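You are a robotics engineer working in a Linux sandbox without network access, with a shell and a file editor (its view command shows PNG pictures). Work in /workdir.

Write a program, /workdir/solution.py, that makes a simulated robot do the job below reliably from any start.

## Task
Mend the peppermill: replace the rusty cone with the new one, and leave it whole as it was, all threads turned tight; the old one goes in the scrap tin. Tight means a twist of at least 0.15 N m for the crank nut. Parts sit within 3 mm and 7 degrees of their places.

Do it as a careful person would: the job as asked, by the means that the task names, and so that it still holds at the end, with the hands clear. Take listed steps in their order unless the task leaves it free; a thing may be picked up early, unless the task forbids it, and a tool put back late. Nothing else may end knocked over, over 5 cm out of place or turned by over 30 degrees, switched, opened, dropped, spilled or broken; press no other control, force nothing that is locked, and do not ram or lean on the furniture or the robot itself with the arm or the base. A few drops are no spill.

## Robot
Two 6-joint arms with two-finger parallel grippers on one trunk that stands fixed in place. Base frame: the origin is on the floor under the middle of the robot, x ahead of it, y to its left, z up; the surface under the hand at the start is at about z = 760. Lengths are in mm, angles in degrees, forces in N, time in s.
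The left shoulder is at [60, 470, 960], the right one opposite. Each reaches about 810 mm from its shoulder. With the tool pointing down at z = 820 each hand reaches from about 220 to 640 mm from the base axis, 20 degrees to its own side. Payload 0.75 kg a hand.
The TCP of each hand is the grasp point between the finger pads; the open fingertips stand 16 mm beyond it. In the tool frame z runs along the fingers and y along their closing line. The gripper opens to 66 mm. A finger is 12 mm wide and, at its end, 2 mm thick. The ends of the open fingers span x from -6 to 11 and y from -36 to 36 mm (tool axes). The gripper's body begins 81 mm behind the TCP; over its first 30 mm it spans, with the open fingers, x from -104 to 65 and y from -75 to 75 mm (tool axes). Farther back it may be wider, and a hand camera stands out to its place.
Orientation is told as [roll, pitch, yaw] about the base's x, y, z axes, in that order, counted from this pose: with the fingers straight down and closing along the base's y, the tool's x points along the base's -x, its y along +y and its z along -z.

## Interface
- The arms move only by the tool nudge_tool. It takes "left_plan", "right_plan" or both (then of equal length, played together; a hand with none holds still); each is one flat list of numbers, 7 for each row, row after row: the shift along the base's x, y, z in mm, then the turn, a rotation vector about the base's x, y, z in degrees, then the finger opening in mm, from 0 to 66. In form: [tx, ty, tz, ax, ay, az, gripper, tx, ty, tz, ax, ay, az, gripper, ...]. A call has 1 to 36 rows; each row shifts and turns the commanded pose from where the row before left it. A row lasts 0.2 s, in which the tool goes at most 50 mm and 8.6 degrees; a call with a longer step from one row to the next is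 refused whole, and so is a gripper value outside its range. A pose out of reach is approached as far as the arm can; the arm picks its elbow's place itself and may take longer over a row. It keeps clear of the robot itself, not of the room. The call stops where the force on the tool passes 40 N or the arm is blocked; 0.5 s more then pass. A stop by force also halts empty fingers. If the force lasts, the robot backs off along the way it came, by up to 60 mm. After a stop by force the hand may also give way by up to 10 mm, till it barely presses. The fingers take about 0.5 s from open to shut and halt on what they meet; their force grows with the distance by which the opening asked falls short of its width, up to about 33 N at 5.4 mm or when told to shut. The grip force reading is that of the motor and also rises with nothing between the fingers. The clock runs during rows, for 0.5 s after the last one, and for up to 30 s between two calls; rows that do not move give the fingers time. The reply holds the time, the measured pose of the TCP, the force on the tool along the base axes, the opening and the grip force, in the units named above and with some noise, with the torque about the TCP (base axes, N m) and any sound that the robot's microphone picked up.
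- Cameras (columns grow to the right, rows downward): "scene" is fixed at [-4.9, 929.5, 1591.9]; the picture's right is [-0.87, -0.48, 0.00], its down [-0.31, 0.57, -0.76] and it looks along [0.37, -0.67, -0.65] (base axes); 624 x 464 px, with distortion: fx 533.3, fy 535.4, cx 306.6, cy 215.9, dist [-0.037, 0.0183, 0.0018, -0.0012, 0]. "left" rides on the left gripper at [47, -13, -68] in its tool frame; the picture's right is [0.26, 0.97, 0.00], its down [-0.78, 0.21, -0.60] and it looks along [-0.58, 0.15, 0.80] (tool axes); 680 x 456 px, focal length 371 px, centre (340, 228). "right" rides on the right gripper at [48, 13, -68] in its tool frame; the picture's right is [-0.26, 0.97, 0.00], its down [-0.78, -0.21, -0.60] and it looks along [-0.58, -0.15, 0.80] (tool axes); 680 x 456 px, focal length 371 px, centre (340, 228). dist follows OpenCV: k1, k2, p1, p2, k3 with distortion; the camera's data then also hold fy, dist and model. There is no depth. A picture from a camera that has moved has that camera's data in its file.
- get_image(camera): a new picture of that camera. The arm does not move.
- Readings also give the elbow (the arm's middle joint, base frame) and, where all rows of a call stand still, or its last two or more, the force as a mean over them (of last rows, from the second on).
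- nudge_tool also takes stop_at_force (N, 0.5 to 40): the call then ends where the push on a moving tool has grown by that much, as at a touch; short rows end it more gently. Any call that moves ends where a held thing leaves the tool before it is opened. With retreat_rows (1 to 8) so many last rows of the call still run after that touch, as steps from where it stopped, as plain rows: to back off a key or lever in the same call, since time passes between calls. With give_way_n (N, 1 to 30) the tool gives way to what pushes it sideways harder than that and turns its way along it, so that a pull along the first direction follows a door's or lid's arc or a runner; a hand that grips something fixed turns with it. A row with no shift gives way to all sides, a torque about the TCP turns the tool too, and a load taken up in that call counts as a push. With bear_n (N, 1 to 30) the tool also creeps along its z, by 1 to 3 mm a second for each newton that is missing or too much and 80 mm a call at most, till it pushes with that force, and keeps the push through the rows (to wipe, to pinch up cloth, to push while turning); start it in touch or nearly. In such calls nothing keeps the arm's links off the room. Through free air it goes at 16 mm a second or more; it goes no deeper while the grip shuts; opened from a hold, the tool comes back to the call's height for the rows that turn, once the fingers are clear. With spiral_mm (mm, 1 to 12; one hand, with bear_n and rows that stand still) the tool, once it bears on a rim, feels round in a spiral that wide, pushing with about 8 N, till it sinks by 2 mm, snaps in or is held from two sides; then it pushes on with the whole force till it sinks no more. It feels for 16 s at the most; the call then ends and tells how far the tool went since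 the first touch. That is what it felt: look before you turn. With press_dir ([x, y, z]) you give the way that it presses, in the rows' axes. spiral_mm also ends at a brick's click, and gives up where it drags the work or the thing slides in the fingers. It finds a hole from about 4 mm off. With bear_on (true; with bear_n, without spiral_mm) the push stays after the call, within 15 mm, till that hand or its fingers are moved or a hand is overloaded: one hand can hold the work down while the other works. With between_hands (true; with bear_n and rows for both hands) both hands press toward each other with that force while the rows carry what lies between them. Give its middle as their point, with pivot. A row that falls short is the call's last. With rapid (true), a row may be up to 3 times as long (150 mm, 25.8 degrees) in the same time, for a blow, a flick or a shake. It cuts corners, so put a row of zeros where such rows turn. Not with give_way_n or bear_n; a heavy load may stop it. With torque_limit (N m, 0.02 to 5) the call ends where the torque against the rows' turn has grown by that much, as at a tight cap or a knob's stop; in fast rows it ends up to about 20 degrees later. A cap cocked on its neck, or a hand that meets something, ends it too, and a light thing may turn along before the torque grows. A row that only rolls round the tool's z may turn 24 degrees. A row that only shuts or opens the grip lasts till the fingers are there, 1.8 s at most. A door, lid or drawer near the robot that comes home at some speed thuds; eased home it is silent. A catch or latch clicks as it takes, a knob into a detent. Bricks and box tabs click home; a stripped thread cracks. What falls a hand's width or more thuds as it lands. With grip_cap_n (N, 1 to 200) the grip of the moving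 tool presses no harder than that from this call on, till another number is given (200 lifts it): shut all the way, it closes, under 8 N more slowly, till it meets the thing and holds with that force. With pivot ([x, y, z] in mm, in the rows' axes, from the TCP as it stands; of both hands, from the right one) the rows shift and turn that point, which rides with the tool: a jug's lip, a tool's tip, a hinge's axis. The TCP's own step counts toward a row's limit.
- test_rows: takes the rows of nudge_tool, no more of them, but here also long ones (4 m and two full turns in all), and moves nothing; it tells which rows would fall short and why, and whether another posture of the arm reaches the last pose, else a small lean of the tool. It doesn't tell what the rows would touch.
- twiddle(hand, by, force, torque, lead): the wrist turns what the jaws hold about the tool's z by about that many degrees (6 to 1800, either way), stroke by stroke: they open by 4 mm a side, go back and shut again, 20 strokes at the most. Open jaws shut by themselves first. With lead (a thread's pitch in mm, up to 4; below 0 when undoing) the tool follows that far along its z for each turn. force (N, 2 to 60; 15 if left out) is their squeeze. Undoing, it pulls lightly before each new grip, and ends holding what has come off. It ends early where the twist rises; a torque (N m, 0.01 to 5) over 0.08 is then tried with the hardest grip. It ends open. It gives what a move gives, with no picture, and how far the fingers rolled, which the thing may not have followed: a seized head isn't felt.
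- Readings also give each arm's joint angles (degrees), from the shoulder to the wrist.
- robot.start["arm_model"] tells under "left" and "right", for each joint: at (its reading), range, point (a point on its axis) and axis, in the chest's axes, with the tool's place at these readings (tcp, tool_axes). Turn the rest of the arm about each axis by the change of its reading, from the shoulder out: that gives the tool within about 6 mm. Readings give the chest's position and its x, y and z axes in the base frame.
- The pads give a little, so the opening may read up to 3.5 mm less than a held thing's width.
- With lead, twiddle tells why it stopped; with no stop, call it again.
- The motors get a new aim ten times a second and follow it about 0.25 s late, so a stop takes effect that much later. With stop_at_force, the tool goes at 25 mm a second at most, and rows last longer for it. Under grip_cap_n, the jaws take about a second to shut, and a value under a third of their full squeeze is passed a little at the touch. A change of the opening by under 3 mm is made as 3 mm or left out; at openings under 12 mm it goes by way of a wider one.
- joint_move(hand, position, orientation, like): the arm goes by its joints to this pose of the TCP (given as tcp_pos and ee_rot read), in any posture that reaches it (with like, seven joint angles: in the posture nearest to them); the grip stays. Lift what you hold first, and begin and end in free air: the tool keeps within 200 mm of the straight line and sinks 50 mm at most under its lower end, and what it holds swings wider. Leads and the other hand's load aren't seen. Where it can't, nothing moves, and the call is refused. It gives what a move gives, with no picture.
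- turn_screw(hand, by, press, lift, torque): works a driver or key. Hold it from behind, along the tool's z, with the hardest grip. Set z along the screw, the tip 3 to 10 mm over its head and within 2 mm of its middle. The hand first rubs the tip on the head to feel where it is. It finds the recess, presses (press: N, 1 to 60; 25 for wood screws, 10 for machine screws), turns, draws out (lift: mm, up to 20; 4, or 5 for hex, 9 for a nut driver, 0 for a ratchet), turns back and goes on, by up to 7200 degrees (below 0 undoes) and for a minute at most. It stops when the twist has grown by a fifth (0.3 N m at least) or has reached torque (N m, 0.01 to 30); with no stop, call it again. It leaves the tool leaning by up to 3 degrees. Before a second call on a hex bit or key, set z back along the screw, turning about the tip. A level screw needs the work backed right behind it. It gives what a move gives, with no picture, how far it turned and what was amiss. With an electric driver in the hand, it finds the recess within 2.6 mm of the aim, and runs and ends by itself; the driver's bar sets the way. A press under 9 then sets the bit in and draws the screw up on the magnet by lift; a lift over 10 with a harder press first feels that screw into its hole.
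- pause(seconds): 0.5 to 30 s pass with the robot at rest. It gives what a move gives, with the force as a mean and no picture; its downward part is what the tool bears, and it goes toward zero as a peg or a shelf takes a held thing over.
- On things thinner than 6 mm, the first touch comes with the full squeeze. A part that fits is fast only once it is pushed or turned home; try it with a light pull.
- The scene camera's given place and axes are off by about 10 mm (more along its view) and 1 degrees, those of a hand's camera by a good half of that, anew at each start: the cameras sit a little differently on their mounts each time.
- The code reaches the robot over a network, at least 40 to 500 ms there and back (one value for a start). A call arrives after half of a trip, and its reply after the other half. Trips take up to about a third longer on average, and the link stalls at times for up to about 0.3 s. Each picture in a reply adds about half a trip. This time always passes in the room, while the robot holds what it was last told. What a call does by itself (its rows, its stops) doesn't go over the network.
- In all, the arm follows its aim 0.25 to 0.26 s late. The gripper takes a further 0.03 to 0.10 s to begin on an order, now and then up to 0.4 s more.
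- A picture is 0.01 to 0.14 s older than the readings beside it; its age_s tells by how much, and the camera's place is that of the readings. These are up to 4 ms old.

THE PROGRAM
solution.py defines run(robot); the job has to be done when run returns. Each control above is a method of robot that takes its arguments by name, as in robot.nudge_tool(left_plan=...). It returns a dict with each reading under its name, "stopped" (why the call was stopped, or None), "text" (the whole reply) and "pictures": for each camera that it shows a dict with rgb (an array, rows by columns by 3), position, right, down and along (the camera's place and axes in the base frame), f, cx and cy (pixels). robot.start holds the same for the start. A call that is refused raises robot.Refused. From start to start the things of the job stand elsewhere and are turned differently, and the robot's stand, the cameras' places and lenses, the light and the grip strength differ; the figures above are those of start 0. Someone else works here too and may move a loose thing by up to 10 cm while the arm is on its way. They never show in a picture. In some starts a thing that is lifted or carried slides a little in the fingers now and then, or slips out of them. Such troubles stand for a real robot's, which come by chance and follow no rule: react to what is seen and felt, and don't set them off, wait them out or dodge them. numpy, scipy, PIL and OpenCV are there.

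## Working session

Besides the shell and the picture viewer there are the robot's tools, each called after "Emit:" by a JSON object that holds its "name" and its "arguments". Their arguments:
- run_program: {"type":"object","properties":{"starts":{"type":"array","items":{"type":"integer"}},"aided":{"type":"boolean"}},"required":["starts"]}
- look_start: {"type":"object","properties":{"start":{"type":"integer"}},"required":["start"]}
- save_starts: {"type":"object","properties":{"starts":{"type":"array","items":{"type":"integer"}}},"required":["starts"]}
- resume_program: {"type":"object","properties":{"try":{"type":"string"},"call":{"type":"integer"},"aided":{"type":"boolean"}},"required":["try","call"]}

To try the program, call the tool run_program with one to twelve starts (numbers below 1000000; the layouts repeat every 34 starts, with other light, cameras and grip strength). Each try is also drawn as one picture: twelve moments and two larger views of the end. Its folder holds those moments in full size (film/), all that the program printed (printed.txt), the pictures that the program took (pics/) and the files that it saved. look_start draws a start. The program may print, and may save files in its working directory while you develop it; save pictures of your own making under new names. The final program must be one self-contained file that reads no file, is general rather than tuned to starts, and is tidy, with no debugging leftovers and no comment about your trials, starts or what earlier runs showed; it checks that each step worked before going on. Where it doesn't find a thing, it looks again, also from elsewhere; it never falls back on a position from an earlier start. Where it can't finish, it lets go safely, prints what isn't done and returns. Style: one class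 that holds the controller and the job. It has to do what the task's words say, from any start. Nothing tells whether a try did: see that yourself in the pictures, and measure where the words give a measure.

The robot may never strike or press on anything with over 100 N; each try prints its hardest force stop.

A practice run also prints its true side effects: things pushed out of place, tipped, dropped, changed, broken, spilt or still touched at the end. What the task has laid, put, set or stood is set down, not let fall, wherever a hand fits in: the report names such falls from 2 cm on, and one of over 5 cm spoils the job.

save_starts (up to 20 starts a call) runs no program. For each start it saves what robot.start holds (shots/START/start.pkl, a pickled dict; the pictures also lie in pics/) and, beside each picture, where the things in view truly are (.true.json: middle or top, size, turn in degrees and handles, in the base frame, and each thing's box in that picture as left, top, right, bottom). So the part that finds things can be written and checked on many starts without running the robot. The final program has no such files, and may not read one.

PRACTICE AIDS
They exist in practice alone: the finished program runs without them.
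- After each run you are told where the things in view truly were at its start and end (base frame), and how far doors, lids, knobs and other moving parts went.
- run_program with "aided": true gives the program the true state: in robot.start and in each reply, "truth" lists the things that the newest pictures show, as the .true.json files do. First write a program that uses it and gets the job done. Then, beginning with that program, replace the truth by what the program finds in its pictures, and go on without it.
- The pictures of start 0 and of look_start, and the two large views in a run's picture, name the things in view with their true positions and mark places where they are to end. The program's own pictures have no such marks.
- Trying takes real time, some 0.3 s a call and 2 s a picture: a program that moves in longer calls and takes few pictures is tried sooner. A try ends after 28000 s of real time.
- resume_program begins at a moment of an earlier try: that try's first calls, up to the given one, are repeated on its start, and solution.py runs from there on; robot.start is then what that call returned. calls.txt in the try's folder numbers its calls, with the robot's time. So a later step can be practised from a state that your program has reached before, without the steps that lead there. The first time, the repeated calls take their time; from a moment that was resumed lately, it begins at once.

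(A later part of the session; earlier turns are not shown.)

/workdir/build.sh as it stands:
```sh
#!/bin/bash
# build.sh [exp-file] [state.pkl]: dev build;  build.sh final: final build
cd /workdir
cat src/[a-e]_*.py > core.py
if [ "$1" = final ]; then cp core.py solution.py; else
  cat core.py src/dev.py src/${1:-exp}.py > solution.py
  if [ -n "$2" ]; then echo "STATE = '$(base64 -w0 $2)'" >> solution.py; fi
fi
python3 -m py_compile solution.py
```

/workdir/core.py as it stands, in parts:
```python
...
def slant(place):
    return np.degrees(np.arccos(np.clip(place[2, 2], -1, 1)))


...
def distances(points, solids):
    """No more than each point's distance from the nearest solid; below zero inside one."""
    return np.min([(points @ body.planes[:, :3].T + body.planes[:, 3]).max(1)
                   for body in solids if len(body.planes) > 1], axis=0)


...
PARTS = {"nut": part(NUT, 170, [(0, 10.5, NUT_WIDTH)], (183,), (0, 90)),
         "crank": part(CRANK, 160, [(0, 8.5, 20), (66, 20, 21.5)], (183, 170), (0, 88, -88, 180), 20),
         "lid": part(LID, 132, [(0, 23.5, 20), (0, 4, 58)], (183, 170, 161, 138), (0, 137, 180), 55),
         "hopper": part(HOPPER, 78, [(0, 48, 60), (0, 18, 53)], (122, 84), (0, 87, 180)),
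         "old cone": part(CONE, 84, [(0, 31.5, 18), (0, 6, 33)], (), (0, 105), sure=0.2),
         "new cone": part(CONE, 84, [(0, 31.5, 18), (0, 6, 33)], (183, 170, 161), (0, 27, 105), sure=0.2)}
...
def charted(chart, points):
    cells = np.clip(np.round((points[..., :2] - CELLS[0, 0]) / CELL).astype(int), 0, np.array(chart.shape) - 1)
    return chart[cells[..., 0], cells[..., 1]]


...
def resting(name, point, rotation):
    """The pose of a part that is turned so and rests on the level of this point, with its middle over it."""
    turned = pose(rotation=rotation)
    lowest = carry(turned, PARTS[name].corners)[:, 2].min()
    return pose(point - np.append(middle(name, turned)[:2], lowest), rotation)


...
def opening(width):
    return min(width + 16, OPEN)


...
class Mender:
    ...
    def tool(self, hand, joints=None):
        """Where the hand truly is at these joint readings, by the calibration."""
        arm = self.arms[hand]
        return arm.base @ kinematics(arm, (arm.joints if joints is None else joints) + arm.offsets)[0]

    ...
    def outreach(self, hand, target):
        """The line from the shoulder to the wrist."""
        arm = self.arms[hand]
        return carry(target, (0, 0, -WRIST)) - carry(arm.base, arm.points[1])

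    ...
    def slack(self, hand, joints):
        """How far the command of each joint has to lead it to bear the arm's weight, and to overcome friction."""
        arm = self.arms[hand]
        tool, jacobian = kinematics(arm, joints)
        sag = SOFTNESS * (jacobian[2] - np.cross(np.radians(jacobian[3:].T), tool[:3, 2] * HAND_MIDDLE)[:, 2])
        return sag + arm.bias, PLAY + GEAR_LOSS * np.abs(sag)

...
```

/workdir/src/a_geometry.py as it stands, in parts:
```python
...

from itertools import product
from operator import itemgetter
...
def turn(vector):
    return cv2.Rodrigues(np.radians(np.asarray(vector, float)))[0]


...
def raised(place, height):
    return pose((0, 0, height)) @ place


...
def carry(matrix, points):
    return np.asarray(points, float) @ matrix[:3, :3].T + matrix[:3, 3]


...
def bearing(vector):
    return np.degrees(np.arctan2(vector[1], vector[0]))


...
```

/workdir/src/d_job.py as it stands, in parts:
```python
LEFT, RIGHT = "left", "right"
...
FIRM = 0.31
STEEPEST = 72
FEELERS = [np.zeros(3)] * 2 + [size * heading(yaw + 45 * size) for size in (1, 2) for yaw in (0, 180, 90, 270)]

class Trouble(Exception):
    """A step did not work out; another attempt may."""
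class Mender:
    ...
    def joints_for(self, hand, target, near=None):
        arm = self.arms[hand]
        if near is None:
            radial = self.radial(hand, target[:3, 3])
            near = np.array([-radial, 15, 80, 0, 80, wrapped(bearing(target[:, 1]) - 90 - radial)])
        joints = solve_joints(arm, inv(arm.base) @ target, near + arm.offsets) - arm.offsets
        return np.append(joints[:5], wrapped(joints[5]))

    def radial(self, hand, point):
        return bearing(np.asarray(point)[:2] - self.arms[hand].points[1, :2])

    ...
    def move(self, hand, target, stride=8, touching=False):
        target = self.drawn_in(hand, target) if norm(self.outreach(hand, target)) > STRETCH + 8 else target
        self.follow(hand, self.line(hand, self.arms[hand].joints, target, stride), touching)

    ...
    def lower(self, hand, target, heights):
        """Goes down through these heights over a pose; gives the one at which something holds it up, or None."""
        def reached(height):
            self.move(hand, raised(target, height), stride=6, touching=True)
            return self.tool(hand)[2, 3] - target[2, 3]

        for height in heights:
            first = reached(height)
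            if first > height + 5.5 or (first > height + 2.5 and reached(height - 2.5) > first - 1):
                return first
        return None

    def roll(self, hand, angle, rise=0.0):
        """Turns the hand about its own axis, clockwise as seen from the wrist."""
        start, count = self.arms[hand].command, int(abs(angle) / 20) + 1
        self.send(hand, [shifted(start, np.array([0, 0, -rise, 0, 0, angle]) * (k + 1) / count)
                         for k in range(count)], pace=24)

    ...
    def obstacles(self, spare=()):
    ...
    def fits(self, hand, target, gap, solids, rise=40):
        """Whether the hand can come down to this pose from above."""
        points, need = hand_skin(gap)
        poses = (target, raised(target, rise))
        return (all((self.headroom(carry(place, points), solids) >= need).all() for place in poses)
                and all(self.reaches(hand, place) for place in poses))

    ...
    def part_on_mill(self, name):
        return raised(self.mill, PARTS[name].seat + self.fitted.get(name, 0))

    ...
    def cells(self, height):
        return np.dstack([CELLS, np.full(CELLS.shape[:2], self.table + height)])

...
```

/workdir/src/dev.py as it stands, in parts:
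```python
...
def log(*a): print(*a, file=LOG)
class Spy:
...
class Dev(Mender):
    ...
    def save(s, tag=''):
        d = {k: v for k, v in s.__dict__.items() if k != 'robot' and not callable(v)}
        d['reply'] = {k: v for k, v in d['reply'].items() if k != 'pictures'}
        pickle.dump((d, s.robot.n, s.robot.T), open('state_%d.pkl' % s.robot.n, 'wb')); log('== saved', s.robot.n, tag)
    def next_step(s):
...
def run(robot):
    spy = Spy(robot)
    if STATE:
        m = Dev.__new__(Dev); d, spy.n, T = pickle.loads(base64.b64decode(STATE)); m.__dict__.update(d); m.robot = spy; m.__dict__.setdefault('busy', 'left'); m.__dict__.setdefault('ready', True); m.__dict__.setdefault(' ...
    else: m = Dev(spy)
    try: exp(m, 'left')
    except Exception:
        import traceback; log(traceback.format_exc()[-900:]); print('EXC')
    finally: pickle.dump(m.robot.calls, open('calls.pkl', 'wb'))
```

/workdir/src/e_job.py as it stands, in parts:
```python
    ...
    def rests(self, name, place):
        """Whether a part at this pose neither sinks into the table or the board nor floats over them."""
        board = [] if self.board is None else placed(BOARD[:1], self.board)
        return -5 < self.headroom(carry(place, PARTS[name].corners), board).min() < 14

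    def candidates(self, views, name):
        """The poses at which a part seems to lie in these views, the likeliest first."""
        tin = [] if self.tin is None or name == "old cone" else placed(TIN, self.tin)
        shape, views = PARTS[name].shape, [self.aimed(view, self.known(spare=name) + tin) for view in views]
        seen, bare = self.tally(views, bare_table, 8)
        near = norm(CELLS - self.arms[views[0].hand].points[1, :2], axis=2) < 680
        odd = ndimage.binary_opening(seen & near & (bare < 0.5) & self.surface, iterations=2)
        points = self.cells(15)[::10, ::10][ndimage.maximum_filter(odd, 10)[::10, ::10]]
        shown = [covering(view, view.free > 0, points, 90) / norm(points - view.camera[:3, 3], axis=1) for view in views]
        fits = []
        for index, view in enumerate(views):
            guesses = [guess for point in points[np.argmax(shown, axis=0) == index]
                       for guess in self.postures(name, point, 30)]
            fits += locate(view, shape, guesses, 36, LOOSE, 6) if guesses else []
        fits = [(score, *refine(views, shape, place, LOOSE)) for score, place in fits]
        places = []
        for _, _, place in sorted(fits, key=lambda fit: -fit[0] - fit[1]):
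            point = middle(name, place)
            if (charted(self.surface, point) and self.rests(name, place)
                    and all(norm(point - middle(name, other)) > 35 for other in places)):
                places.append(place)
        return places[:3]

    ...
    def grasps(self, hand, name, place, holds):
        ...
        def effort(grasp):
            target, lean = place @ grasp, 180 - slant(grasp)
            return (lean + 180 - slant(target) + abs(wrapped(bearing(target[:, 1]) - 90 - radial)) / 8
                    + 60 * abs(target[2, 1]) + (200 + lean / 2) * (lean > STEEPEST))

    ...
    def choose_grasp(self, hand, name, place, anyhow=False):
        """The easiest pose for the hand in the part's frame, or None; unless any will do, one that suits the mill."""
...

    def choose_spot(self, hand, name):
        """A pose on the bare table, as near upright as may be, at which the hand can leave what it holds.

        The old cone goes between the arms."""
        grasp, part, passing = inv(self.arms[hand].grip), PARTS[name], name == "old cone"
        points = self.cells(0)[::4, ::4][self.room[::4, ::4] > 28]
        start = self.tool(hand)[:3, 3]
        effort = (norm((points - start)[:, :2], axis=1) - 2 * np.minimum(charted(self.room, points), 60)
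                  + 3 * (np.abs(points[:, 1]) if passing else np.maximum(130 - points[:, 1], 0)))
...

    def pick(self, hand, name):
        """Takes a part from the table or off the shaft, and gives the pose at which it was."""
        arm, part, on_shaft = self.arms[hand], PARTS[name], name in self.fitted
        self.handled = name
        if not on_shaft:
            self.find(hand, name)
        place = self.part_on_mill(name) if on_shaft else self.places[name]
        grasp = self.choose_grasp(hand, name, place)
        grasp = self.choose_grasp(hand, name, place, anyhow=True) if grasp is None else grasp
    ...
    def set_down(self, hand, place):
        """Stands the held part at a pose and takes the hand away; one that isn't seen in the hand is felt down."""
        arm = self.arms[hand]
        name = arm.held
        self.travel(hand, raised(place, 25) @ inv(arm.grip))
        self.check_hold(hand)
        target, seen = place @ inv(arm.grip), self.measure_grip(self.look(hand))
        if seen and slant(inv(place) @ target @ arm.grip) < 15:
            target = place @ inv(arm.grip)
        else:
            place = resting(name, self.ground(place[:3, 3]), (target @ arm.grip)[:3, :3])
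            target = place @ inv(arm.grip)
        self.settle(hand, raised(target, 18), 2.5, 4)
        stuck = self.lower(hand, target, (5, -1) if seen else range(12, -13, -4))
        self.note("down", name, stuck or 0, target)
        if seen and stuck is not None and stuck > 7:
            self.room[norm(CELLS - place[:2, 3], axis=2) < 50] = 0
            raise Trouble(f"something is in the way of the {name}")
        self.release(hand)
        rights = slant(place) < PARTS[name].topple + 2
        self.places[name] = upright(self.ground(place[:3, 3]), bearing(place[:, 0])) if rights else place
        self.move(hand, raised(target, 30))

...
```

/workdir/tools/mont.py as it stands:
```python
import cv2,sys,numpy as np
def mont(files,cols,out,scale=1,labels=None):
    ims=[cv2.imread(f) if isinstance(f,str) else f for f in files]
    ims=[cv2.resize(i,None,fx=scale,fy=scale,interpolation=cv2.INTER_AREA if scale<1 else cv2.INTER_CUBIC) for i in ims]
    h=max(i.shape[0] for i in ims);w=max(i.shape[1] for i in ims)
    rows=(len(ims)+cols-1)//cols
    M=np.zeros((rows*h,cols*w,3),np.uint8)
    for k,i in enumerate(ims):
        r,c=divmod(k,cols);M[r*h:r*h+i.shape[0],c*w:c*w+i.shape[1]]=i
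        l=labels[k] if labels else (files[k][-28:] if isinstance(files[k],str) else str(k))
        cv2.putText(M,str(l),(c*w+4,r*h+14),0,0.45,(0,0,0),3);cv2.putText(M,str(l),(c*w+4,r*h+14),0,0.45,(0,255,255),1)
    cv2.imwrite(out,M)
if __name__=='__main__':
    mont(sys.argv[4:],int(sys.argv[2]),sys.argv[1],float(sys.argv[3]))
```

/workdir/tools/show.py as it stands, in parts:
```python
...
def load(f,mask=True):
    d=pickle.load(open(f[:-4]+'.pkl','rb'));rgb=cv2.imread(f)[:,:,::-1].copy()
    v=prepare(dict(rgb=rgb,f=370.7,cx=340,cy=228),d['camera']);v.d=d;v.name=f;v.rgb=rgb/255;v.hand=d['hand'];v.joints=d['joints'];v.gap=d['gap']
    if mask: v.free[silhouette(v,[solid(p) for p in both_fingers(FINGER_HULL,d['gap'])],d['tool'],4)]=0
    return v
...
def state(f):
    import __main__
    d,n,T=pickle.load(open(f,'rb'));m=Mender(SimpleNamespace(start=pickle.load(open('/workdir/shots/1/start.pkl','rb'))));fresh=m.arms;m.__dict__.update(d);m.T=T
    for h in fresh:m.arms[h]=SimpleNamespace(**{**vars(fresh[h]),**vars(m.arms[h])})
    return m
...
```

Emit:
{"name": "run_program", "arguments": {"starts": [4,9,12,13,15,16], "aided": true}}

```text
start 4: the simulator could not run this start; take another

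start 9: the program ran to its end; ended at 1718 s after 787 calls; force stops 0; side effects: none; picture: runs/034_start9/film.png
truly, at the start (base frame, mm): peppermill middle [426.0, 128.0, 851.0], turned -113.0 degrees; new cone middle [405.0, 375.0, 785.0], turned 58.0 degrees; brass hopper middle [432.0, 126.0, 868.0], turned -113.0 degrees; hopper lid middle [432.0, 126.0, 906.0], turned -113.0 degrees; mill crank middle [419.0, 95.0, 938.0], turned -113.0 degrees; crank nut middle [432.0, 126.0, 940.0], turned -113.0 degrees; scrap top [470.0, -204.0, 764.0], turned -81.0 degrees; spares board middle [458.0, 333.0, 771.0], turned -61.0 degrees; scrap tin middle [470.0, -204.0, 772.0], turned -81.0 degrees
truly, at the end (base frame, mm): peppermill middle [425.0, 133.0, 851.0], turned -116.0 degrees; brass hopper middle [430.0, 130.0, 868.0], turned -116.0 degrees; hopper lid middle [430.0, 131.0, 906.0], turned -118.0 degrees; mill crank middle [414.0, 102.0, 938.0], turned -121.0 degrees; crank nut middle [431.0, 131.0, 940.0], turned 180.0 degrees; rusty cone middle [475.0, -202.0, 783.0], turned -139.0 degrees; scrap top [470.0, -204.0, 764.0], turned -81.0 degrees; spares board middle [461.0, 331.0, 771.0], turned -59.0 degrees; scrap tin middle [470.0, -204.0, 772.0], turned -81.0 degrees
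truly, parts that move: nutcracker lever turns from 0 (shut) to 100 (open) degrees: 100 at the start, 100 to 100 on the way, 100 at the end; coffee mill crank turns from 0 (shut) to 360 (open) degrees: 0 at the start, 0 to 0 on the way, 0 at the end
Setback: the old cone is not where it was.
The peppermill is mended.

start 12: the program ran to its end; ended at 1242 s after 732 calls; force stops 0; side effects: none; picture: runs/034_start12/film.png
truly, at the start (base frame, mm): peppermill middle [377.0, 153.0, 851.0], turned -105.0 degrees; new cone middle [513.0, 365.0, 785.0], turned 120.0 degrees; brass hopper middle [383.0, 151.0, 868.0], turned -105.0 degrees; hopper lid middle [383.0, 151.0, 906.0], turned -105.0 degrees; mill crank middle [375.0, 119.0, 938.0], turned -105.0 degrees; crank nut middle [383.0, 151.0, 940.0], turned -105.0 degrees; scrap top [427.0, -114.0, 764.0], turned -74.0 degrees; scrap tin middle [427.0, -114.0, 772.0], turned -74.0 degrees; spares board middle [461.0, 414.0, 771.0], turned -103.0 degrees
truly, at the end (base frame, mm): peppermill middle [384.0, 161.0, 851.0], turned -118.0 degrees; brass hopper middle [390.0, 158.0, 868.0], turned -117.0 degrees; hopper lid middle [389.0, 158.0, 906.0], turned -113.0 degrees; mill crank middle [372.0, 129.0, 938.0], turned -120.0 degrees; crank nut middle [389.0, 158.0, 940.0], turned 57.0 degrees; rusty cone middle [431.0, -111.0, 783.0], turned -117.0 degrees; scrap top [427.0, -114.0, 764.0], turned -74.0 degrees; spares board middle [461.0, 414.0, 771.0], turned -103.0 degrees; scrap tin middle [427.0, -114.0, 772.0], turned -74.0 degrees
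truly, parts that move: nutcracker lever turns from 0 (shut) to 100 (open) degrees: 100 at the start, 100 to 100 on the way, 100 at the end
The peppermill is mended.

start 13: the program ran to its end; ended at 1174 s after 699 calls; force stops 0; side effects: none; picture: runs/034_start13/film.png
truly, at the start (base frame, mm): peppermill middle [398.0, 151.0, 851.0], turned -104.0 degrees; new cone middle [418.0, 362.0, 789.0], turned 66.0 degrees; brass hopper middle [404.0, 150.0, 868.0], turned -104.0 degrees; hopper lid middle [404.0, 150.0, 906.0], turned -104.0 degrees; mill crank middle [396.0, 118.0, 938.0], turned -104.0 degrees; crank nut middle [404.0, 150.0, 940.0], turned -104.0 degrees; scrap top [485.0, -133.0, 764.0], turned -66.0 degrees; scrap tin middle [485.0, -133.0, 772.0], turned -66.0 degrees; spares board middle [437.0, 419.0, 771.0], turned -73.0 degrees; peppermill leaflet middle [710.0, 156.0, 893.0], turned -93.0 degrees
truly, at the end (base frame, mm): peppermill middle [402.0, 156.0, 851.0], turned -112.0 degrees; brass hopper middle [407.0, 154.0, 868.0], turned -110.0 degrees; hopper lid middle [407.0, 154.0, 906.0], turned -112.0 degrees; mill crank middle [392.0, 124.0, 938.0], turned -117.0 degrees; crank nut middle [407.0, 154.0, 940.0], turned 89.0 degrees; rusty cone middle [488.0, -132.0, 783.0], turned -106.0 degrees; scrap top [485.0, -133.0, 764.0], turned -66.0 degrees; spares board middle [437.0, 419.0, 771.0], turned -73.0 degrees; scrap tin middle [485.0, -133.0, 772.0], turned -66.0 degrees
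truly, parts that move: coffee mill crank turns from 0 (shut) to 360 (open) degrees: 0 at the start, 0 to 0 on the way, 0 at the end
The peppermill is mended.

start 15: the program ran to its end; ended at 1474 s after 752 calls; force stops 0; side effects: none; picture: runs/034_start15/film.png
truly, at the start (base frame, mm): peppermill middle [387.0, 68.0, 851.0], turned -117.0 degrees; new cone middle [355.0, 406.0, 789.0], turned 167.0 degrees; brass hopper middle [392.0, 65.0, 868.0], turned -117.0 degrees; hopper lid middle [392.0, 65.0, 906.0], turned -117.0 degrees; mill crank middle [377.0, 35.0, 938.0], turned -117.0 degrees; crank nut middle [392.0, 65.0, 940.0], turned -117.0 degrees; scrap top [402.0, -136.0, 764.0], turned -93.0 degrees; scrap tin middle [402.0, -136.0, 772.0], turned -93.0 degrees; spares board middle [396.0, 401.0, 771.0], turned -124.0 degrees
truly, at the end (base frame, mm): peppermill middle [391.0, 75.0, 851.0], turned -121.0 degrees; brass hopper middle [396.0, 72.0, 868.0], turned -120.0 degrees; hopper lid middle [396.0, 72.0, 906.0], turned 139.0 degrees; mill crank middle [376.0, 45.0, 938.0], turned -127.0 degrees; crank nut middle [396.0, 72.0, 940.0], turned 66.0 degrees; rusty cone middle [404.0, -134.0, 783.0], turned -136.0 degrees; scrap top [402.0, -136.0, 764.0], turned -93.0 degrees; spares board middle [396.0, 401.0, 771.0], turned -124.0 degrees; scrap tin middle [402.0, -136.0, 772.0], turned -93.0 degrees
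Setback: the lid is not where it was.
The peppermill is mended.

start 16: the program ran to its end; ended at 1719 s after 825 calls; force stops 0; side effects: none; picture: runs/034_start16/film.png
truly, at the start (base frame, mm): peppermill middle [372.0, 113.0, 851.0], turned -121.0 degrees; new cone middle [427.0, 252.0, 784.0], turned 67.0 degrees; brass hopper middle [377.0, 110.0, 868.0], turned -121.0 degrees; hopper lid middle [377.0, 110.0, 906.0], turned -121.0 degrees; mill crank middle [360.0, 81.0, 938.0], turned -121.0 degrees; crank nut middle [377.0, 110.0, 940.0], turned -121.0 degrees; scrap top [469.0, -181.0, 764.0], turned -78.0 degrees; spares board middle [421.0, 320.0, 771.0], turned -71.0 degrees; scrap tin middle [469.0, -181.0, 772.0], turned -78.0 degrees
truly, at the end (base frame, mm): peppermill middle [374.0, 116.0, 851.0], turned -128.0 degrees; brass hopper middle [379.0, 112.0, 868.0], turned -128.0 degrees; hopper lid middle [379.0, 112.0, 906.0], turned -128.0 degrees; mill crank middle [356.0, 88.0, 938.0], turned -132.0 degrees; crank nut middle [378.0, 112.0, 940.0], turned 25.0 degrees; rusty cone middle [473.0, -182.0, 783.0], turned -34.0 degrees; scrap top [469.0, -181.0, 764.0], turned -78.0 degrees; spares board middle [421.0, 320.0, 771.0], turned -71.0 degrees; scrap tin middle [469.0, -181.0, 772.0], turned -78.0 degrees
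truly, parts that move: nutcracker lever turns from 0 (shut) to 100 (open) degrees: 100 at the start, 100 to 100 on the way, 100 at the end; coffee mill crank turns from 0 (shut) to 360 (open) degrees: 0 at the start, 0 to 0 on the way, 0 at the end
Setback: the new cone is not where it was.
Setback: the new cone is not where it was.
The peppermill is mended.
```

```bash
cd /workdir && cat > tools/crank.py <<'E'
import pickle,numpy as np,sys
for d in sys.argv[1:]:
    c=pickle.load(open(d+'/calls.pkl','rb')); out=[];last=None
    for n,k,a,r in c:
        T={t['name']:t for t in r.get('truth',[])}
        if 'mill crank' in T and 'peppermill' in T:
            a,b=T['mill crank'],T['peppermill']
            if np.linalg.norm(np.subtract(a['centre'],b['centre'])[:2])<60 and a['centre'][2]<941:
                v=(int((a['yaw']-b['yaw']+180)%360-180),a['tilt'])
                if v!=last: out.append('%d:%d/%d'%(n,*v)); last=v
    print(d,*out)
E
python3 tools/crank.py runs/032_start{0,2,4,8} runs/034_start{9,12,13,15,16}; ls runs/034_start4; grep -h -B3 -A6 TROUBLE runs/034_start16/log.txt | cut -c1-120; grep -h moments runs/034_start*/log.txt | awk 'NF>4 && $3!="0.00"' 
```

```text
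runs/032_start0 1:0/0 61:2/2 69:3/4 79:2/6 88:1/7 89:0/9 103:0/10 111:0/11 768:0/1 769:0/2 770:0/11 855:0/10 866:0/9 869:0/8 881:-1/8 884:-1/7 887:-1/6 907:-2/6 909:-2/5 916:-3/5 917:-3/4 933:-3/3 934:-4/3 941:-4/2 960:-4/1 965:-3/1 967:-4/1 969:-4/0 995:-3/0 1004:-4/0
runs/032_start2 1:0/0 67:2/2 77:3/4 88:2/6 89:1/6 90:2/6 104:1/8 116:0/10 129:0/11 212:1/11 564:0/1 566:0/11 643:-1/11 663:0/11 730:0/10 733:0/9 753:0/8 758:-1/8 762:-1/7 780:-2/7 781:-2/6 789:-2/5 791:-3/5 801:-2/5 805:-2/4 813:-2/3 818:-3/3 833:-3/2 841:-3/1 859:-2/0 860:-3/0
runs/032_start4 1:0/0 89:5/1 105:4/3 107:3/3 118:2/5 134:1/8 150:0/10 161:0/11 262:0/4 516:-90/1 518:-90/11 605:-90/10 615:-90/11 616:-90/10 619:-90/9 633:-90/8 636:-91/8 637:-90/8 639:-91/8 641:-91/7 650:-90/7 660:-91/6 666:-92/6 668:-92/5 671:-91/5 676:-92/5 679:-91/4 692:-92/4 693:-92/3 701:-92/2 717:-93/2 721:-92/1 726:-93/1 729:-93/0
runs/032_start8 1:0/0 63:3/2 75:3/4 90:1/6 101:1/7 102:0/9 112:0/10 114:0/11 478:0/1 480:0/10 510:0/11 542:-1/11 544:0/11 561:0/10 577:0/9 579:-1/8 581:-1/9 588:0/9 589:-1/8 592:0/8 597:0/7 598:-1/7 605:-1/6 625:-2/6 628:-2/5 633:-3/5 636:-3/4 646:-2/4 651:-3/4 653:-3/3 661:-3/2 662:-4/2 664:-3/2 678:-2/2 679:-3/2 684:-3/1 691:-4/1 692:-4/0 711:-3/0 723:-4/0
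runs/034_start9 1:0/0 109:2/2 118:3/4 126:1/7 142:0/9 153:0/10 155:0/11 569:0/1 571:0/9 681:0/8 682:-1/8 684:-1/7 696:-1/6 697:-2/6 698:-2/5 701:-2/4 710:-3/4 716:-3/3 724:-3/2 725:-4/2 741:-4/1 743:-5/1 749:-4/0 781:-5/0
runs/034_start12 1:0/0 110:2/2 120:2/3 121:3/5 122:2/5 133:1/7 142:0/7 143:1/9 144:0/9 152:1/10 154:1/11 160:0/11 508:0/1 510:0/11 564:1/11 567:0/11 581:1/11 584:0/11 596:1/11 608:1/10 609:0/10 612:0/9 624:-1/8 626:-1/7 628:-2/7 639:-2/6 640:-1/6 642:-2/5 653:-2/4 657:-1/4 658:-2/4 660:-1/4 661:-1/3 669:-1/2 670:-2/2 677:-1/2 683:-2/2 686:-2/1 693:-2/0 707:-1/0 714:-2/0
runs/034_start13 1:0/0 81:2/2 92:3/5 93:2/5 101:1/7 110:0/9 122:0/10 132:0/11 471:0/1 473:0/11 518:1/11 519:0/11 535:1/11 537:0/11 548:1/11 549:0/11 551:1/11 552:1/10 554:0/10 565:0/11 566:0/10 569:0/9 580:0/8 583:-1/7 585:-1/6 602:-2/5 611:-2/4 623:-3/4 627:-3/3 635:-3/2 648:-4/2 652:-4/1 660:-4/0 661:-5/0
runs/034_start15 1:0/0 81:2/2 92:3/5 102:2/7 113:0/9 126:0/10 137:0/11 498:0/1 500:0/11 604:0/10 607:0/9 618:0/8 619:-1/8 620:-1/7 622:-2/7 635:-1/7 636:-2/7 637:-2/6 640:-1/6 641:-2/6 643:-1/6 645:-2/5 653:-2/4 666:-3/4 673:-4/3 681:-4/2 697:-5/2 702:-5/1 710:-5/0 723:-6/0
runs/034_start16 1:0/0 171:3/2 187:3/5 189:1/5 202:2/5 203:1/7 212:0/9 224:0/10 233:0/11 594:0/1 596:0/11 644:1/11 646:0/11 686:0/10 690:0/9 700:0/8 701:-1/8 703:-1/7 713:-1/6 715:-2/6 716:-2/5 718:-3/5 726:-2/5 727:-3/5 728:-3/4 736:-3/3 737:-4/3 744:-3/3 753:-3/2 754:-4/2 761:-4/1 769:-4/0
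calls.pkl
log.txt
pics
printed.txt
settle.txt
solution.py
state_229.pkl
state_255.pkl
state_278.pkl
state_301.pkl
state_321.pkl
state_342.pkl
state_38.pkl
state_48.pkl
state_75.pkl
v005.pkl
v005.png
v007.pkl
v007.png
v009.pkl
v009.png
v011.pkl
v011.png
v013.pkl
v013.png
v015.pkl
v015.png
v017.pkl
v017.png
v019.pkl
v019.png
v021.pkl
v021.png
v024.pkl
v024.png
v026.pkl
v026.png
v028.pkl
v028.png
v030.pkl
v030.png
v032.pkl
v032.png
v034.pkl
v034.png
v036.pkl
v036.png
v038.pkl
v038.png
v042.pkl
v042.png
v044.pkl
v044.png
v046.pkl
v046.png
v048.pkl
v048.png
v051.pkl
v051.png
v053.pkl
v053.png
v056.pkl
v056.png
v067.pkl
v067.png
v069.pkl
v069.png
v078.pkl
v078.png
v083.pkl
v083.png
v098.pkl
v098.png
v114.pkl
v114.png
v123.pkl
v123.png
v138.pkl
v138.png
v151.pkl
v151.png
v159.pkl
v159.png
v175.pkl
v175.png
v183.pkl
v183.png
v196.pkl
v196.png
v209.pkl
v209.png
v218.pkl
v218.png
v229.pkl
v229.png
v232.pkl
v232.png
v245.pkl
v245.png
v247.pkl
v247.png
v249.pkl
v249.png
v258.pkl
v258.png
v267.pkl
v267.png
v269.pkl
v269.png
v271.pkl
v271.png
v281.pkl
v281.png
v291.pkl
v291.png
v293.pkl
v293.png
v295.pkl
v295.png
v304.pkl
v304.png
v311.pkl
v311.png
v313.pkl
v313.png
v315.pkl
v315.png
v324.pkl
v324.png
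v332.pkl
v332.png
v334.pkl
v334.png
v336.pkl
v336.png
== saved 48 {'old cone': 0.0, 'hopper': 0.0, 'lid': 0.0, 'crank': 0.0, 'nut': 0.0}
#53 examine new cone 0.40 [422.6 255.2 766.5] yaw -9 tilt 21
#56 hover new cone 0.00 [422.3 255.2 766.5] yaw -9 tilt 21
#56 TROUBLE the new cone is not where it was
== saved 56 
#60 mill  0.50 [ 0.6  0.1 -0.2  0.1 -0.1  0. ]
== saved 60 {'old cone': 0.0, 'hopper': 0.0, 'lid': 0.0, 'crank': 0.0, 'nut': 0.0}
#65 examine new cone 0.18 [416.  222.9 775.5] yaw -163 tilt 107
#73 examine new cone 0.08 [776.7 427.2 788. ] yaw 75 tilt 97
#77 examine new cone 0.15 [740.4 458.3 788.5] yaw -6 tilt 105
#81 examine new cone 0.23 [388.5 298.7 777.3] yaw -158 tilt 102
#93 examine new cone 0.26 [388.9 298.5 775.9] yaw -154 tilt 101
#97 hover new cone 0.08 [388.6 298.8 776.5] yaw -154 tilt 101
#97 TROUBLE the new cone is not where it was
== saved 97 
#101 mill  0.50 [-0.   0.3  0.1  0.  -0.1  0. ]
== saved 101 {'old cone': 0.0, 'hopper': 0.0, 'lid': 0.0, 'crank': 0.0, 'nut': 0.0}
#106 examine new cone 0.23 [389.4 298.2 775.8] yaw -159 tilt 105
#114 examine new cone 0.32 [425.5 175.  760.8] yaw 9 tilt 0
#117 hover new cone 0.30 [426.4 175.4 762.4] yaw 9 tilt 0
#725 moments 4.22 22 23 31 30 28 29 31 30 15 11
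#692 moments 3.53 17 14 12 -19 -5 -1 11 21 29 30 28
#745 moments 4.05 2 10 16 18 20 28 34 28 30 30 5
#802 moments 3.02 13 18 21 14 13 -7 2 4 19 20 21 25
#818 moments 2.93 5 0 1 -14 23 33 35 37
#780 moments 2.38 -5 -15 0 16 22 23 25 29 31 37
```

```bash
cd /workdir && cat > tools/nut.py <<'E'
import pickle,numpy as np,sys
for d in sys.argv[1:]:
    c=pickle.load(open(d+'/calls.pkl','rb')); rows=[]
    for n,k,a,r in c[-62:]:
        T={t['name']:t for t in r.get('truth',[])}
        if 'crank nut' in T and 'peppermill' in T and r['left_finger_gap']<26:
            rows.append((n,T['crank nut']['yaw'],T['peppermill']['yaw'],r['left_moment'][2]))
    rows=np.array(rows); rel=np.degrees(np.unwrap(np.radians(rows[:,1]-rows[:,2]))); rel-=rel[-1]
    print(d[5:],*['%d:%d(%d)'%(x,round(m*100),y-rows[0,2])+('|' if i+1<len(rows) and rows[i+1,0]>n+1 else '') for i,(x,(n,_,y,m)) in enumerate(zip(rel,rows)) if x<110]);print()
E
python3 tools/nut.py runs/034_start{9,12,13,15,16}; grep -h "moments 0.00 -\?[0-9]*$" runs/034_start*/log.txt | tr '\n' ' '; tail -3 runs/034_start4/log.txt; cat runs/034_start4/printed.txt
```

```text
#91 moments 0.00 -15 #101 moments 0.00 -10 #63 moments 0.00 -14 #73 moments 0.00 -13 #63 moments 0.00 -17 #72 moments 0.00 -14 #150 moments 0.00 -12 #160 moments 0.00 -8 #94 moments 0.00 -17 #110 moments 0.00 -11 #92 moments 0.00 -18 #100 moments 0.00 -11 == saved 342 
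     truth peppermill [450 101 851] y-76 t0; new cone [375 286 779] y100 t0; brass hopper [533 415 790] y-40 t0; hopper lid [424 381 774] y-47 t0; mill crank [636 255 777] y-66 t0; crank nut [571 191 770] y169 t0; spares board [501 281 771] y-76 t0; scrap tin [ 533 -218  772] y-87 t0; peppermill leaflet [767  19 893] y-92 t0; nutcracker [780 386 789] y-79 t0; crisper box [825 606 846] y-90 t0; rusty cone [352   9 784] y-82 t0;
== saved 342 end
Setback: something is in the way of the old cone.
Setback: there is no room for the old cone.
Setback: there is no room for the old cone.
Setback: there is no room for the old cone.
Setback: there is no room for the old cone.
Setback: there is no room for the old cone.
Setback: there is no room for the old cone.
Setback: there is no room for the old cone.
Setback: there is no room for the old cone.
Setback: there is no room for the old cone.
Setback: there is no room for the old cone.
Setback: there is no room for the old cone.
Setback: there is no room for the old cone.
Setback: there is no room for the old cone.
Setback: there is no room for the old cone.
While withdrawing: there is no room for the old cone.
While withdrawing: there is no room for the old cone.
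While withdrawing: there is no room for the old cone.
Not done: the old cone is not in the tin; the new cone is not in its place; the hopper is not in its place; the lid is not in its place; the crank is not in its place; the nut is not in its place; the nut is not tightened.Traceback (most recent call last):
  File "/workdir/tools/nut.py", line 6, in <module>
    if 'crank nut' in T and 'peppermill' in T and r['left_finger_gap']<26:
                                                  ~^^^^^^^^^^^^^^^^^^^
KeyError: 'left_finger_gap'
```

```bash
cd /workdir && sed -i "s/r\['left_finger_gap'\]<26/r.get('left_finger_gap',99)<26/" tools/nut.py; python3 tools/nut.py runs/034_start{9,12,13,15,16}; sed -n '/saved 321/,$p' runs/034_start4/log.txt | head -20 | cut -c1-160; cat src/exp.py; ls -la --time-style=full-iso runs/034_start4/{state_321.pkl,state_342.pkl,calls.pkl,v336.png}
```

```text
034_start9 106:12(0) 92:13(-1) 77:13(-1) 62:13(-1) 47:17(-1) 32:18(-1) 32:-10(-1)| 32:-1(-1) 18:25(-1) 17:-20(-1)| 17:3(-1) 18:0(-1) 18:8(-1) 18:-2(-1) 18:13(-1) 17:29(-1) 14:35(-1) 11:36(-1) 8:38(-1) 5:42(-1) 2:44(-1) 0:50(-1) 0:-4(-1)

034_start12 104:10(-2) 89:10(-2) 73:7(-2) 59:5(-2) 58:-8(-2)| 58:-1(-2) 44:11(-2) 29:14(-2) 16:24(-3) 16:3(-3)| 15:2(-3) 15:2(-3) 12:32(-3) 8:33(-3) 4:41(-3) 1:40(-3) 1:38(-3) 1:39(-3) 0:41(-3) 0:40(-3) 0:25(-3) 0:21(-3) 0:-19(-3)

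034_start13 102:9(0) 87:9(0) 72:8(0) 58:5(0) 42:8(0) 27:17(0) 27:-1(0)| 27:1(0) 14:21(-1) 14:-2(-1)| 14:2(-1) 14:0(-1) 11:27(-1) 10:24(-1) 10:22(-1) 10:-9(-1) 10:5(-1) 10:9(-1) 10:21(-1) 9:31(-1) 5:39(-1) 2:40(-1) 0:38(-1) 0:2(-1)

034_start15 106:14(0) 91:12(0) 74:10(0) 61:13(0) 45:10(0) 45:-2(0)| 45:-2(0) 31:17(0) 16:24(0) 16:-16(0)| 16:-3(0) 16:-10(0) 16:15(0) 16:22(0) 14:29(0) 11:31(0) 8:32(0) 5:40(0) 2:46(0) 2:41(0) 0:42(0) 0:42(0) 0:18(0) 0:-2(0)

034_start16 101:9(0) 86:13(0) 86:-3(0)| 86:1(0) 72:12(0) 57:8(0) 42:11(0) 28:22(-1) 28:-2(-1)| 28:-2(-1) 28:-2(-1) 24:23(-1) 21:28(-1) 17:31(-1) 17:24(-1) 17:23(-1) 17:3(-1) 17:12(-1) 17:14(-1) 17:29(-1) 14:30(-1) 11:31(-1) 9:35(-1) 9:6(-1)| 9:0(-1) 9:-7(-1) 9:15(-1) 9:10(-1) 9:11(-1) 9:-4(-1) 9:33(-1) 6:43(-1) 3:45(-1) 0:47(-1) 0:1(-1)

== saved 321 {'old cone': 0.0}
#324 mill  0.38 [-1.   1.2  1.2  0.   0.  -0.2]
#330 closed old cone 0.00 err [ 0.1  0.5  0.5 -0.1 -0.2  0. ] F [4.0, -4.1, 1.4] gap 17.8
#332 mill  0.56 [-0.5  0.9 -0.3  0.1  0.1  0. ]
#334 grip old cone 0.45 [ 1.2 -0.7  2.1 -0.8 -1.5 -3. ]
#336 grip old cone 0.45 [ 0.1 -0.2  0.1 -0.3 -0.2  0.1]
#342 down old cone 7.69 err [ 1.4 -2.3  6.8 -0.5 -0.3  0.2] F [0.6, 0.0, 1.5] gap 17.1
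#342 TROUBLE something is in the way of the old cone
== saved 342 
#342 TROUBLE there is no room for the old cone
== saved 342 
#342 TROUBLE there is no room for the old cone
== saved 342 
#342 TROUBLE there is no room for the old cone
== saved 342 
#342 TROUBLE there is no room for the old cone
== saved 342 
#342 TROUBLE there is no room for the old cone
== saved 342 
#342 TROUBLE there is no room for the old cone
def exp(m, L):
    m.mend(); m.truth(*m.robot.T); m.save('end')
-rw-r--r-- 1 agent agent 1136823 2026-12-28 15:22:13.023490777 +0000 runs/034_start4/calls.pkl
-rw-r--r-- 1 agent agent 1046864 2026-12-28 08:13:27.776575968 +0000 runs/034_start4/state_321.pkl
-rw-r--r-- 1 agent agent 1046810 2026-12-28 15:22:13.018801088 +0000 runs/034_start4/state_342.pkl
-rw-r--r-- 1 agent agent  432287 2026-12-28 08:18:43.220631903 +0000 runs/034_start4/v336.png
```

```bash
cd /workdir; cat > tools/t7.py <<'E'
from show import *
m=state('runs/034_start4/state_342.pkl')
c=pickle.load(open('runs/034_start4/calls.pkl','rb'))
A=m.arms['left']
for n,k,a,r in c[333:]:
    if 'left_tcp_pos' in r:
        T={t['name']:t for t in r.get('truth',[])}
        print(n,k,len(a.get('left_plan',[]))//7,np.reshape(a.get('left_plan',[0]*7),(-1,7)).sum(0)[:6].round(1),r['left_tcp_pos'],r['left_ft_force'],r['left_joint angles'],T.get('rusty cone',{}).get('foot_top_z'))
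print(m.table, norm(m.outreach('left',m.tool('left'))), 180-slant(m.tool('left')), A.bias, m.slack('left',A.joints))
E
python3 tools/t7.py; tail -12 runs/034_start4/settle.txt | cut -c1-120
```

```text
335 nudge_tool 17 [-109.   -93.7 -172.6    0.9    1.4  -16.2] [344.4, 8.1, 826.0] [0.3, -0.2, 3.0] [59.3, 44.3, 0.0, 66.9, -2.7, 65.9, 0.5] [784.0, 822.0]
337 nudge_tool 6 [ 6.9  0.8 -7.3  0.2 -0.1  0.7] [348.9, 10.6, 813.7] [-7.1, 9.8, 0.0] [58.8, 46.1, 0.0, 65.8, -2.9, 66.2, 0.5] [771.0, 810.0]
338 nudge_tool 6 [-1.6 -3.  13.1 -0.9 -0.6 -0.4] [347.7, 10.7, 813.9] [0.4, -1.8, -3.0] [58.8, 46.1, 0.0, 65.8, -2.6, 66.4, 0.6] [771.0, 811.0]
339 nudge_tool 3 [-0.3 -0.2  4.7 -0.2  0.   0.1] [347.0, 11.8, 814.5] [1.0, -2.6, -5.4] [58.8, 46.0, 0.0, 65.8, -2.6, 66.8, 0.6] [772.0, 811.0]
340 nudge_tool 3 [ 0.8 -1.4  3.1 -0.6 -0.4  0.1] [349.0, 8.0, 818.7] [4.6, -7.2, -4.5] [58.8, 45.6, 0.0, 65.8, -2.6, 66.0, 0.6] [777.0, 815.0]
341 nudge_tool 5 [ -2.4   3.9 -28.8   1.6   1.   -0.4] [349.7, 7.0, 808.2] [-0.8, 1.5, 1.5] [58.8, 46.6, 0.0, 66.0, -2.6, 64.6, 0.6] [766.0, 804.0]
342 nudge_tool 3 [ 0.1 -0.1 -2.5 -0.   0.  -0. ] [349.9, 7.0, 807.3] [0.6, 0.0, 1.5] [58.8, 46.7, 0.0, 66.0, -2.6, 64.3, 0.6] [765.0, 803.0]
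757.0092141734111 536.9479911975751 2.868670737403278 [-0.   -0.59 -0.12  0.   -0.02  0.01] (array([-0.  , -1.77, -0.66, -0.02, -0.05,  0.01]), array([0.3 , 0.78, 0.36, 0.09, 0.19, 0.22]))
#305 0 [-0.2  0.4 -4.   0.1  0.  -0.1] [-0.0, -0.06, 0.85, 0.0, -0.29, 0.05]
#307 0 [ 0.  -0.5 -1.5 -0.1 -0.  -0.1] [-0.0, -0.06, 0.85, 0.0, -0.29, 0.05]
#315 0 [-2.4 -3.  -5.2 -0.1 -0.2 -0. ] [-0.0, -0.03, 0.47, 0.0, 0.04, 0.02]
#316 1 [ 2.5 -1.   2.8 -0.  -0.2 -0.2] [-0.0, -0.03, 0.47, 0.0, 0.04, 0.02]
#325 0 [ 2.1  0.1  2.6 -0.3 -0.1  0. ] [-0.0, -0.16, 0.55, 0.0, -0.03, 0.01]
#326 1 [ 0.3 -0.6  1.2  0.  -0.1 -0.2] [-0.0, -0.16, 0.25, 0.0, -0.03, 0.01]
#328 0 [-0.4 -0.4  0.5  0.1  0.1 -0.1] [-0.0, -0.16, 0.25, 0.0, -0.03, 0.01]
#336 0 [ 4.2  1.2 -7.5  0.5  0.4  0.3] [-0.0, 0.33, -0.12, 0.0, -0.02, 0.01]
#337 1 [-0.3 -1.2  4.9 -0.5 -0.   0. ] [-0.0, 0.33, -0.12, 0.0, -0.02, 0.01]
#338 2 [ 0.9 -1.3  4.6 -0.6 -0.4 -0.2] [-0.0, -0.17, -0.12, 0.0, -0.02, 0.01]
#339 3 [ 1.6 -2.4  4.  -0.7 -0.5 -0.3] [-0.0, -0.49, -0.12, 0.0, -0.02, 0.01]
#340 4 [-0.4  1.4 -0.2  0.3  0.1 -0.2] [-0.0, -0.59, -0.12, 0.0, -0.02, 0.01]
```

```bash
cd /workdir && cat > tools/t8.py <<'E'
import pickle,numpy as np,glob
for d in sorted(glob.glob('runs/03[24]_start*')):
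    c=pickle.load(open(d+'/calls.pkl','rb'));F=[]
    for n,k,a,r in c:
        for h in('left','right'):
            if len(a.get(h+'_plan',[]))>7*13:
                R=np.reshape(a[h+'_plan'],(-1,7))
                if R[-4:,2].sum()<-8 and abs(R[-1,:6]).max()<0.2: F.append(r[h+'_ft_force'][2])
    print(d,len(F),np.percentile(F,[0,10,50,90,100]).round(1))
E
python3 tools/t8.py; grep -h " down \| lowered " runs/03[24]*/log.txt | sed 's/.*\(down\|lowered\) \([a-z ]*\) \([0-9.]*\) err \[\(.*\)\] F \[.*, \(.*\)\] gap.*/\1 \3 \5/' | awk '{a[$1]=a[$1]" "($2>0?"*":"")int($3)} END {for (k in a) print k,a[k]}'
```

```text
runs/032_start0 58 [-5.5  1.4  2.8  3.6  6.5]
runs/032_start10 62 [-3.6  1.2  2.7  3.5  4.3]
runs/032_start2 39 [-5.6 -2.8  2.8  3.8  6.7]
runs/032_start4 38 [-6.6  1.3  2.8  3.7  4.3]
runs/032_start8 33 [-5.6  0.4  2.6  3.5  6.4]
runs/032_start9 56 [-4.1  1.4  2.8  3.7  7.4]
runs/034_start12 41 [-3.7  1.3  2.8  3.7  9.2]
runs/034_start13 37 [-3.1  0.7  2.7  3.7 11.2]
runs/034_start15 36 [-4.3  2.   2.6  4.   8.9]
runs/034_start16 51 [-3.8  1.4  2.9  3.5  5.3]
runs/034_start4 21 [-4.9  0.3  3.   4.5  4.8]
runs/034_start9 45 [-2.6  1.2  2.9  3.8  7.5]
lowered  *10 2 6 2 4 *6 1 0 *9 *9 *13 *13 *1 *12 -1 *5 *6 *10 *9 *10 *9 *8 *8 *4 2 2 2 *10 5 6 1 2 *10 3 0 3 *13 7 2 3 *4 4 *11 5 0 4 3 *11 0 3 5 1 *10 6 4 7 6 *10 3 5 8 6
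down  5 1 13 5 7 *10 *7 *9 *1 *5 *11 2 2 8 3 *9 *10 *11 *10 *11 *8 *9 *8 *10 *7 12 *12 4 9 9 4 *9 *7 *9 4 4 *27 10 9 *7 *12 4 6 3 8 2 *9 *21 2 4 4 7 5 *13 5 6 6 7 8 5 *13 2 1 8 1 *4 3 5 9 6 7 2 *9 *5 7 5 15 5 8 *12 9 0 2 10 7 *1 *20 6 2 3 5 2 *10
```

```bash
cd /workdir && python3 - <<'E'
p='src/e_job.py'; s=open(p).read()
def rep(a,b):
    global s
    assert s.count(a)==1,(a,s.count(a)); s=s.replace(a,b)
i=s.index('    def choose_spot('); j=s.index('    def pick(')
s=s[:i]+'''    def spots(self, hand, name, tilt, room):
        """The poses on the bare table at which the hand can leave what it holds, so tilted and with this much room,
        the handiest first. The old cone goes between the arms."""
        arm, part = self.arms[hand], PARTS[name]
        grasp, solids, neighbours = inv(arm.grip), self.obstacles(), self.obstacles(spare=["board", "tin"])
        points = self.cells(0)[::4, ::4][self.room[::4, ::4] > 28]
        points = points[distances(points + (0, 0, 10), neighbours) > room + 12]
        effort = norm((points - self.tool(hand)[:3, 3])[:, :2], axis=1) - 2 * np.minimum(charted(self.room, points), 60)
        if name == "old cone":
            effort += 10 * np.max([norm(points[:, :2] - each.points[1, :2], axis=1) for each in self.arms.values()], 0)
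        else:
            effort += 3 * np.maximum(130 - points[:, 1], 0)
        axis = np.cross(grasp[:3, 2], (0, 0, -1))
        tilted = turn(axis / (norm(axis) + 1e-9) * tilt)
        for point in points[np.argsort(effort)][:300]:
            for swing in (0, 45, -45, 90, -90, 135, -135, 180):
                yaw = self.radial(hand, point) + swing - (bearing(grasp[:, 1]) - 90)
                place = resting(name, point, turn([0, 0, yaw]) @ tilted)
                corners = carry(place, part.corners[::3])
                if (charted(self.room, corners).min() > 14 and distances(corners, solids).min() > 10
                        and distances(corners, neighbours).min() > room
                        and self.fits(hand, raised(place @ grasp, 4), opening(arm.width), solids)):
                    yield place
                    if tilt <= part.topple:
                        break

    def choose_spot(self, hand, name):
        """Where to leave the held part: upright if the grip allows it, else so that the next grip is a better one."""
        part, lean, fallback = PARTS[name], 180 - slant(self.arms[hand].grip), None
        tilts = [np.clip(lean - WRIST_TILT, 0, part.topple)] if lean < part.topple + WRIST_TILT + 7 else []
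        tilts += [tilt for tilt in part.tilts if tilt > part.topple and abs(tilt - lean) < WRIST_TILT + 13] + [lean]
        for tilt, room in product(tilts, (55, 35)):
            for place in islice(self.spots(hand, name, tilt, room), 24):
                if tilt <= part.topple and name != "old cone":
                    return place
                again = self.choose_grasp(RIGHT if tilt <= part.topple else hand, name, place)
                if again is not None and 180 - slant(again) < max(part.topple + WRIST_TILT + 3, lean - 25):
                    return place
                fallback = place if fallback is None else fallback
        if fallback is None:
            raise Trouble(f"there is no room for the {name}")
        return fallback

'''+s[j:]
rep('''(200 + lean / 2) * (lean > STEEPEST))''','''(200 + lean) * (lean > PARTS[name].topple + WRIST_TILT + 3))''')
rep('''            if (charted(self.surface, point) and self.rests(name, place)
''','''            if (charted(self.surface & near, point) and self.rests(name, place)
''')
open(p,'w').write(s)
p='src/d_job.py'; s=open(p).read()
rep('STEEPEST = 72\n','WRIST_TILT = 42\n')
i=s.index('        def reached(height):'); j=s.index('    def roll(')
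s=s[:i]+'''        for height in heights:
            for lead in (0, 2.5, 5):
                self.move(hand, raised(target, height - lead), stride=6, touching=True)
                reached = self.tool(hand)[2, 3] - target[2, 3]
                if reached < height + 2.5:
                    break
                if lead == 5 or self.reply[hand + "_ft_force"][2] > (9 if lead else 12):
                    return reached
        return None

'''+s[j:]
open(p,'w').write(s)
p='src/a_geometry.py'; s=open(p).read()
rep('import product','import islice, product')
open(p,'w').write(s)
E
./build.sh && cat > tools/t7.py <<'E'
from show import *
import time
m=state('runs/034_start4/state_342.pkl')
t=time.time();p=m.choose_spot('left','old cone');print(p[:3,3],slant(p),time.time()-t, m.choose_grasp('right','old cone',p) is not None)
for f in glob.glob('runs/03[24]_start*'):
    for s in sorted(glob.glob(f+'/state_*.pkl'),key=lambda x:int(x.split('_')[-1][:-4])):
        m=state(s)
        if list(m.fitted)==['old cone']:
            A=m.arms['left'];pl=m.part_on_mill('old cone');g=m.choose_grasp('left','old cone',pl);m.fitted={};A.held='old cone';A.grip=inv(g);A.width=18;A.joints=m.joints_for('left',raised(pl@g,100))
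            t=time.time();p=m.choose_spot('left','old cone');g2=m.choose_grasp('right','old cone',p);print(f,p[:3,3],round(180-slant(g)),round(slant(p)),'%.1f'%(time.time()-t), None if g2 is None else round(180-slant(g2)),charted(m.room,p[:3,3]));break
E
timeout 250 python3 tools/t7.py;  timeout 320 python3 tools/t6.py runs/032_start10/state_910.pkl 0 6 | grep -v " 0 ok"
```

```text
[340.   180.   757.01] 0.0 26.310628652572632 False
runs/032_start2 [340.   -44.   758.78] 8 0 0.1 0 32.0
runs/032_start10 [244.     4.   759.59] 0 0 0.1 0 36.0
runs/034_start9 [292.     4.   761.18] 0 0 0.1 0 44.0
runs/034_start13 [276.     4.   760.33] 0 0 0.1 0 32.0
runs/032_start9 [292.     4.   759.32] 0 0 0.1 0 44.0
runs/034_start15 [244.   -28.   759.09] 0 0 0.1 0 40.0
runs/032_start4 [340.   -12.   757.35] 0 0 0.1 0 44.181444068749045
runs/032_start8 [340.   -12.   759.85] 0 0 0.1 0 36.0
runs/034_start16 [292.     4.   760.33] 0 0 0.1 0 40.0
runs/034_start4 [340.     4.   757.01] 4 0 7.9 0 44.0
runs/032_start0 [292.     4.   759.14] 0 0 0.1 0 32.0
runs/034_start12 [292.     4.   759.13] 0 0 0.1 0 32.0
new cone 27 0,ok(0) 0,ok(0) 0,ok(0) 0,ok(0) 0,ok(0) 0,ok(0)
new cone 105 104,0,ok(0) aX(1) 0,ok(0) 0,ok(0) 104,0,ok(0) 0,ok(0)
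nut 90 0,ok(0) aX(0) 0,ok(0) 89,0,ok(0) 0,ok(0) a0,ok(0)
crank 88 0,ok(0) 0,ok(0) 87,0,ok(0) 87,0,ok(0) 0,ok(0) 0,ok(0)
crank -88 0,ok(0) 87,0,ok(0) 0,ok(0) aX(0) 0,ok(0) 87,0,ok(0)
crank 180 179,134,87,0,ok(10) 179,87,0,ok(1) 87,0,ok(0) 179,134,87,0,ok(10) 179,87,0,ok(0) 134,87,87,0,ok(10)
lid 137 136,0,ok(0) 0,ok(0) 136,0,ok(0) 136,0,ok(0) 136,136,0,ok(1) 136,0,ok(1)
lid 180 136,0,ok(0) 136,136,0,ok(1) 136,136,0,ok(1) 136,0,ok(0) 136,136,0,ok(1) 136,136,0,ok(1)
hopper 87 0,ok(0) 0,ok(0) 0,ok(0) 0,ok(0) 0,ok(0) 0,ok(0)
hopper 180 86,0,ok(0) 86,0,ok(0) 86,0,ok(0) 86,0,ok(0) 180,86,0,ok(1) 86,0,ok(0)
```

```bash
cd /workdir && sed -i 's/axis=2) < 50\] = 0/axis=2) < 25] = 0/' src/e_job.py && python3 - <<'E'
p='src/dev.py'; s=open(p).read()
s=s.replace('''    spy = Spy(robot)
''','''    spy = Spy(robot)
    try:
        import signal
        def bell(*a): raise RuntimeError('WATCHDOG')
        signal.signal(signal.SIGALRM, bell); signal.alarm(2100)
    except Exception as e: log('no alarm', e)
''')
s=s.replace("log('== saved', s.robot.n, tag)","log('== saved', s.robot.n, tag, time.strftime('%H:%M:%S'))")
open(p,'w').write(s)
E
./build.sh
```

```text
(no output)
```

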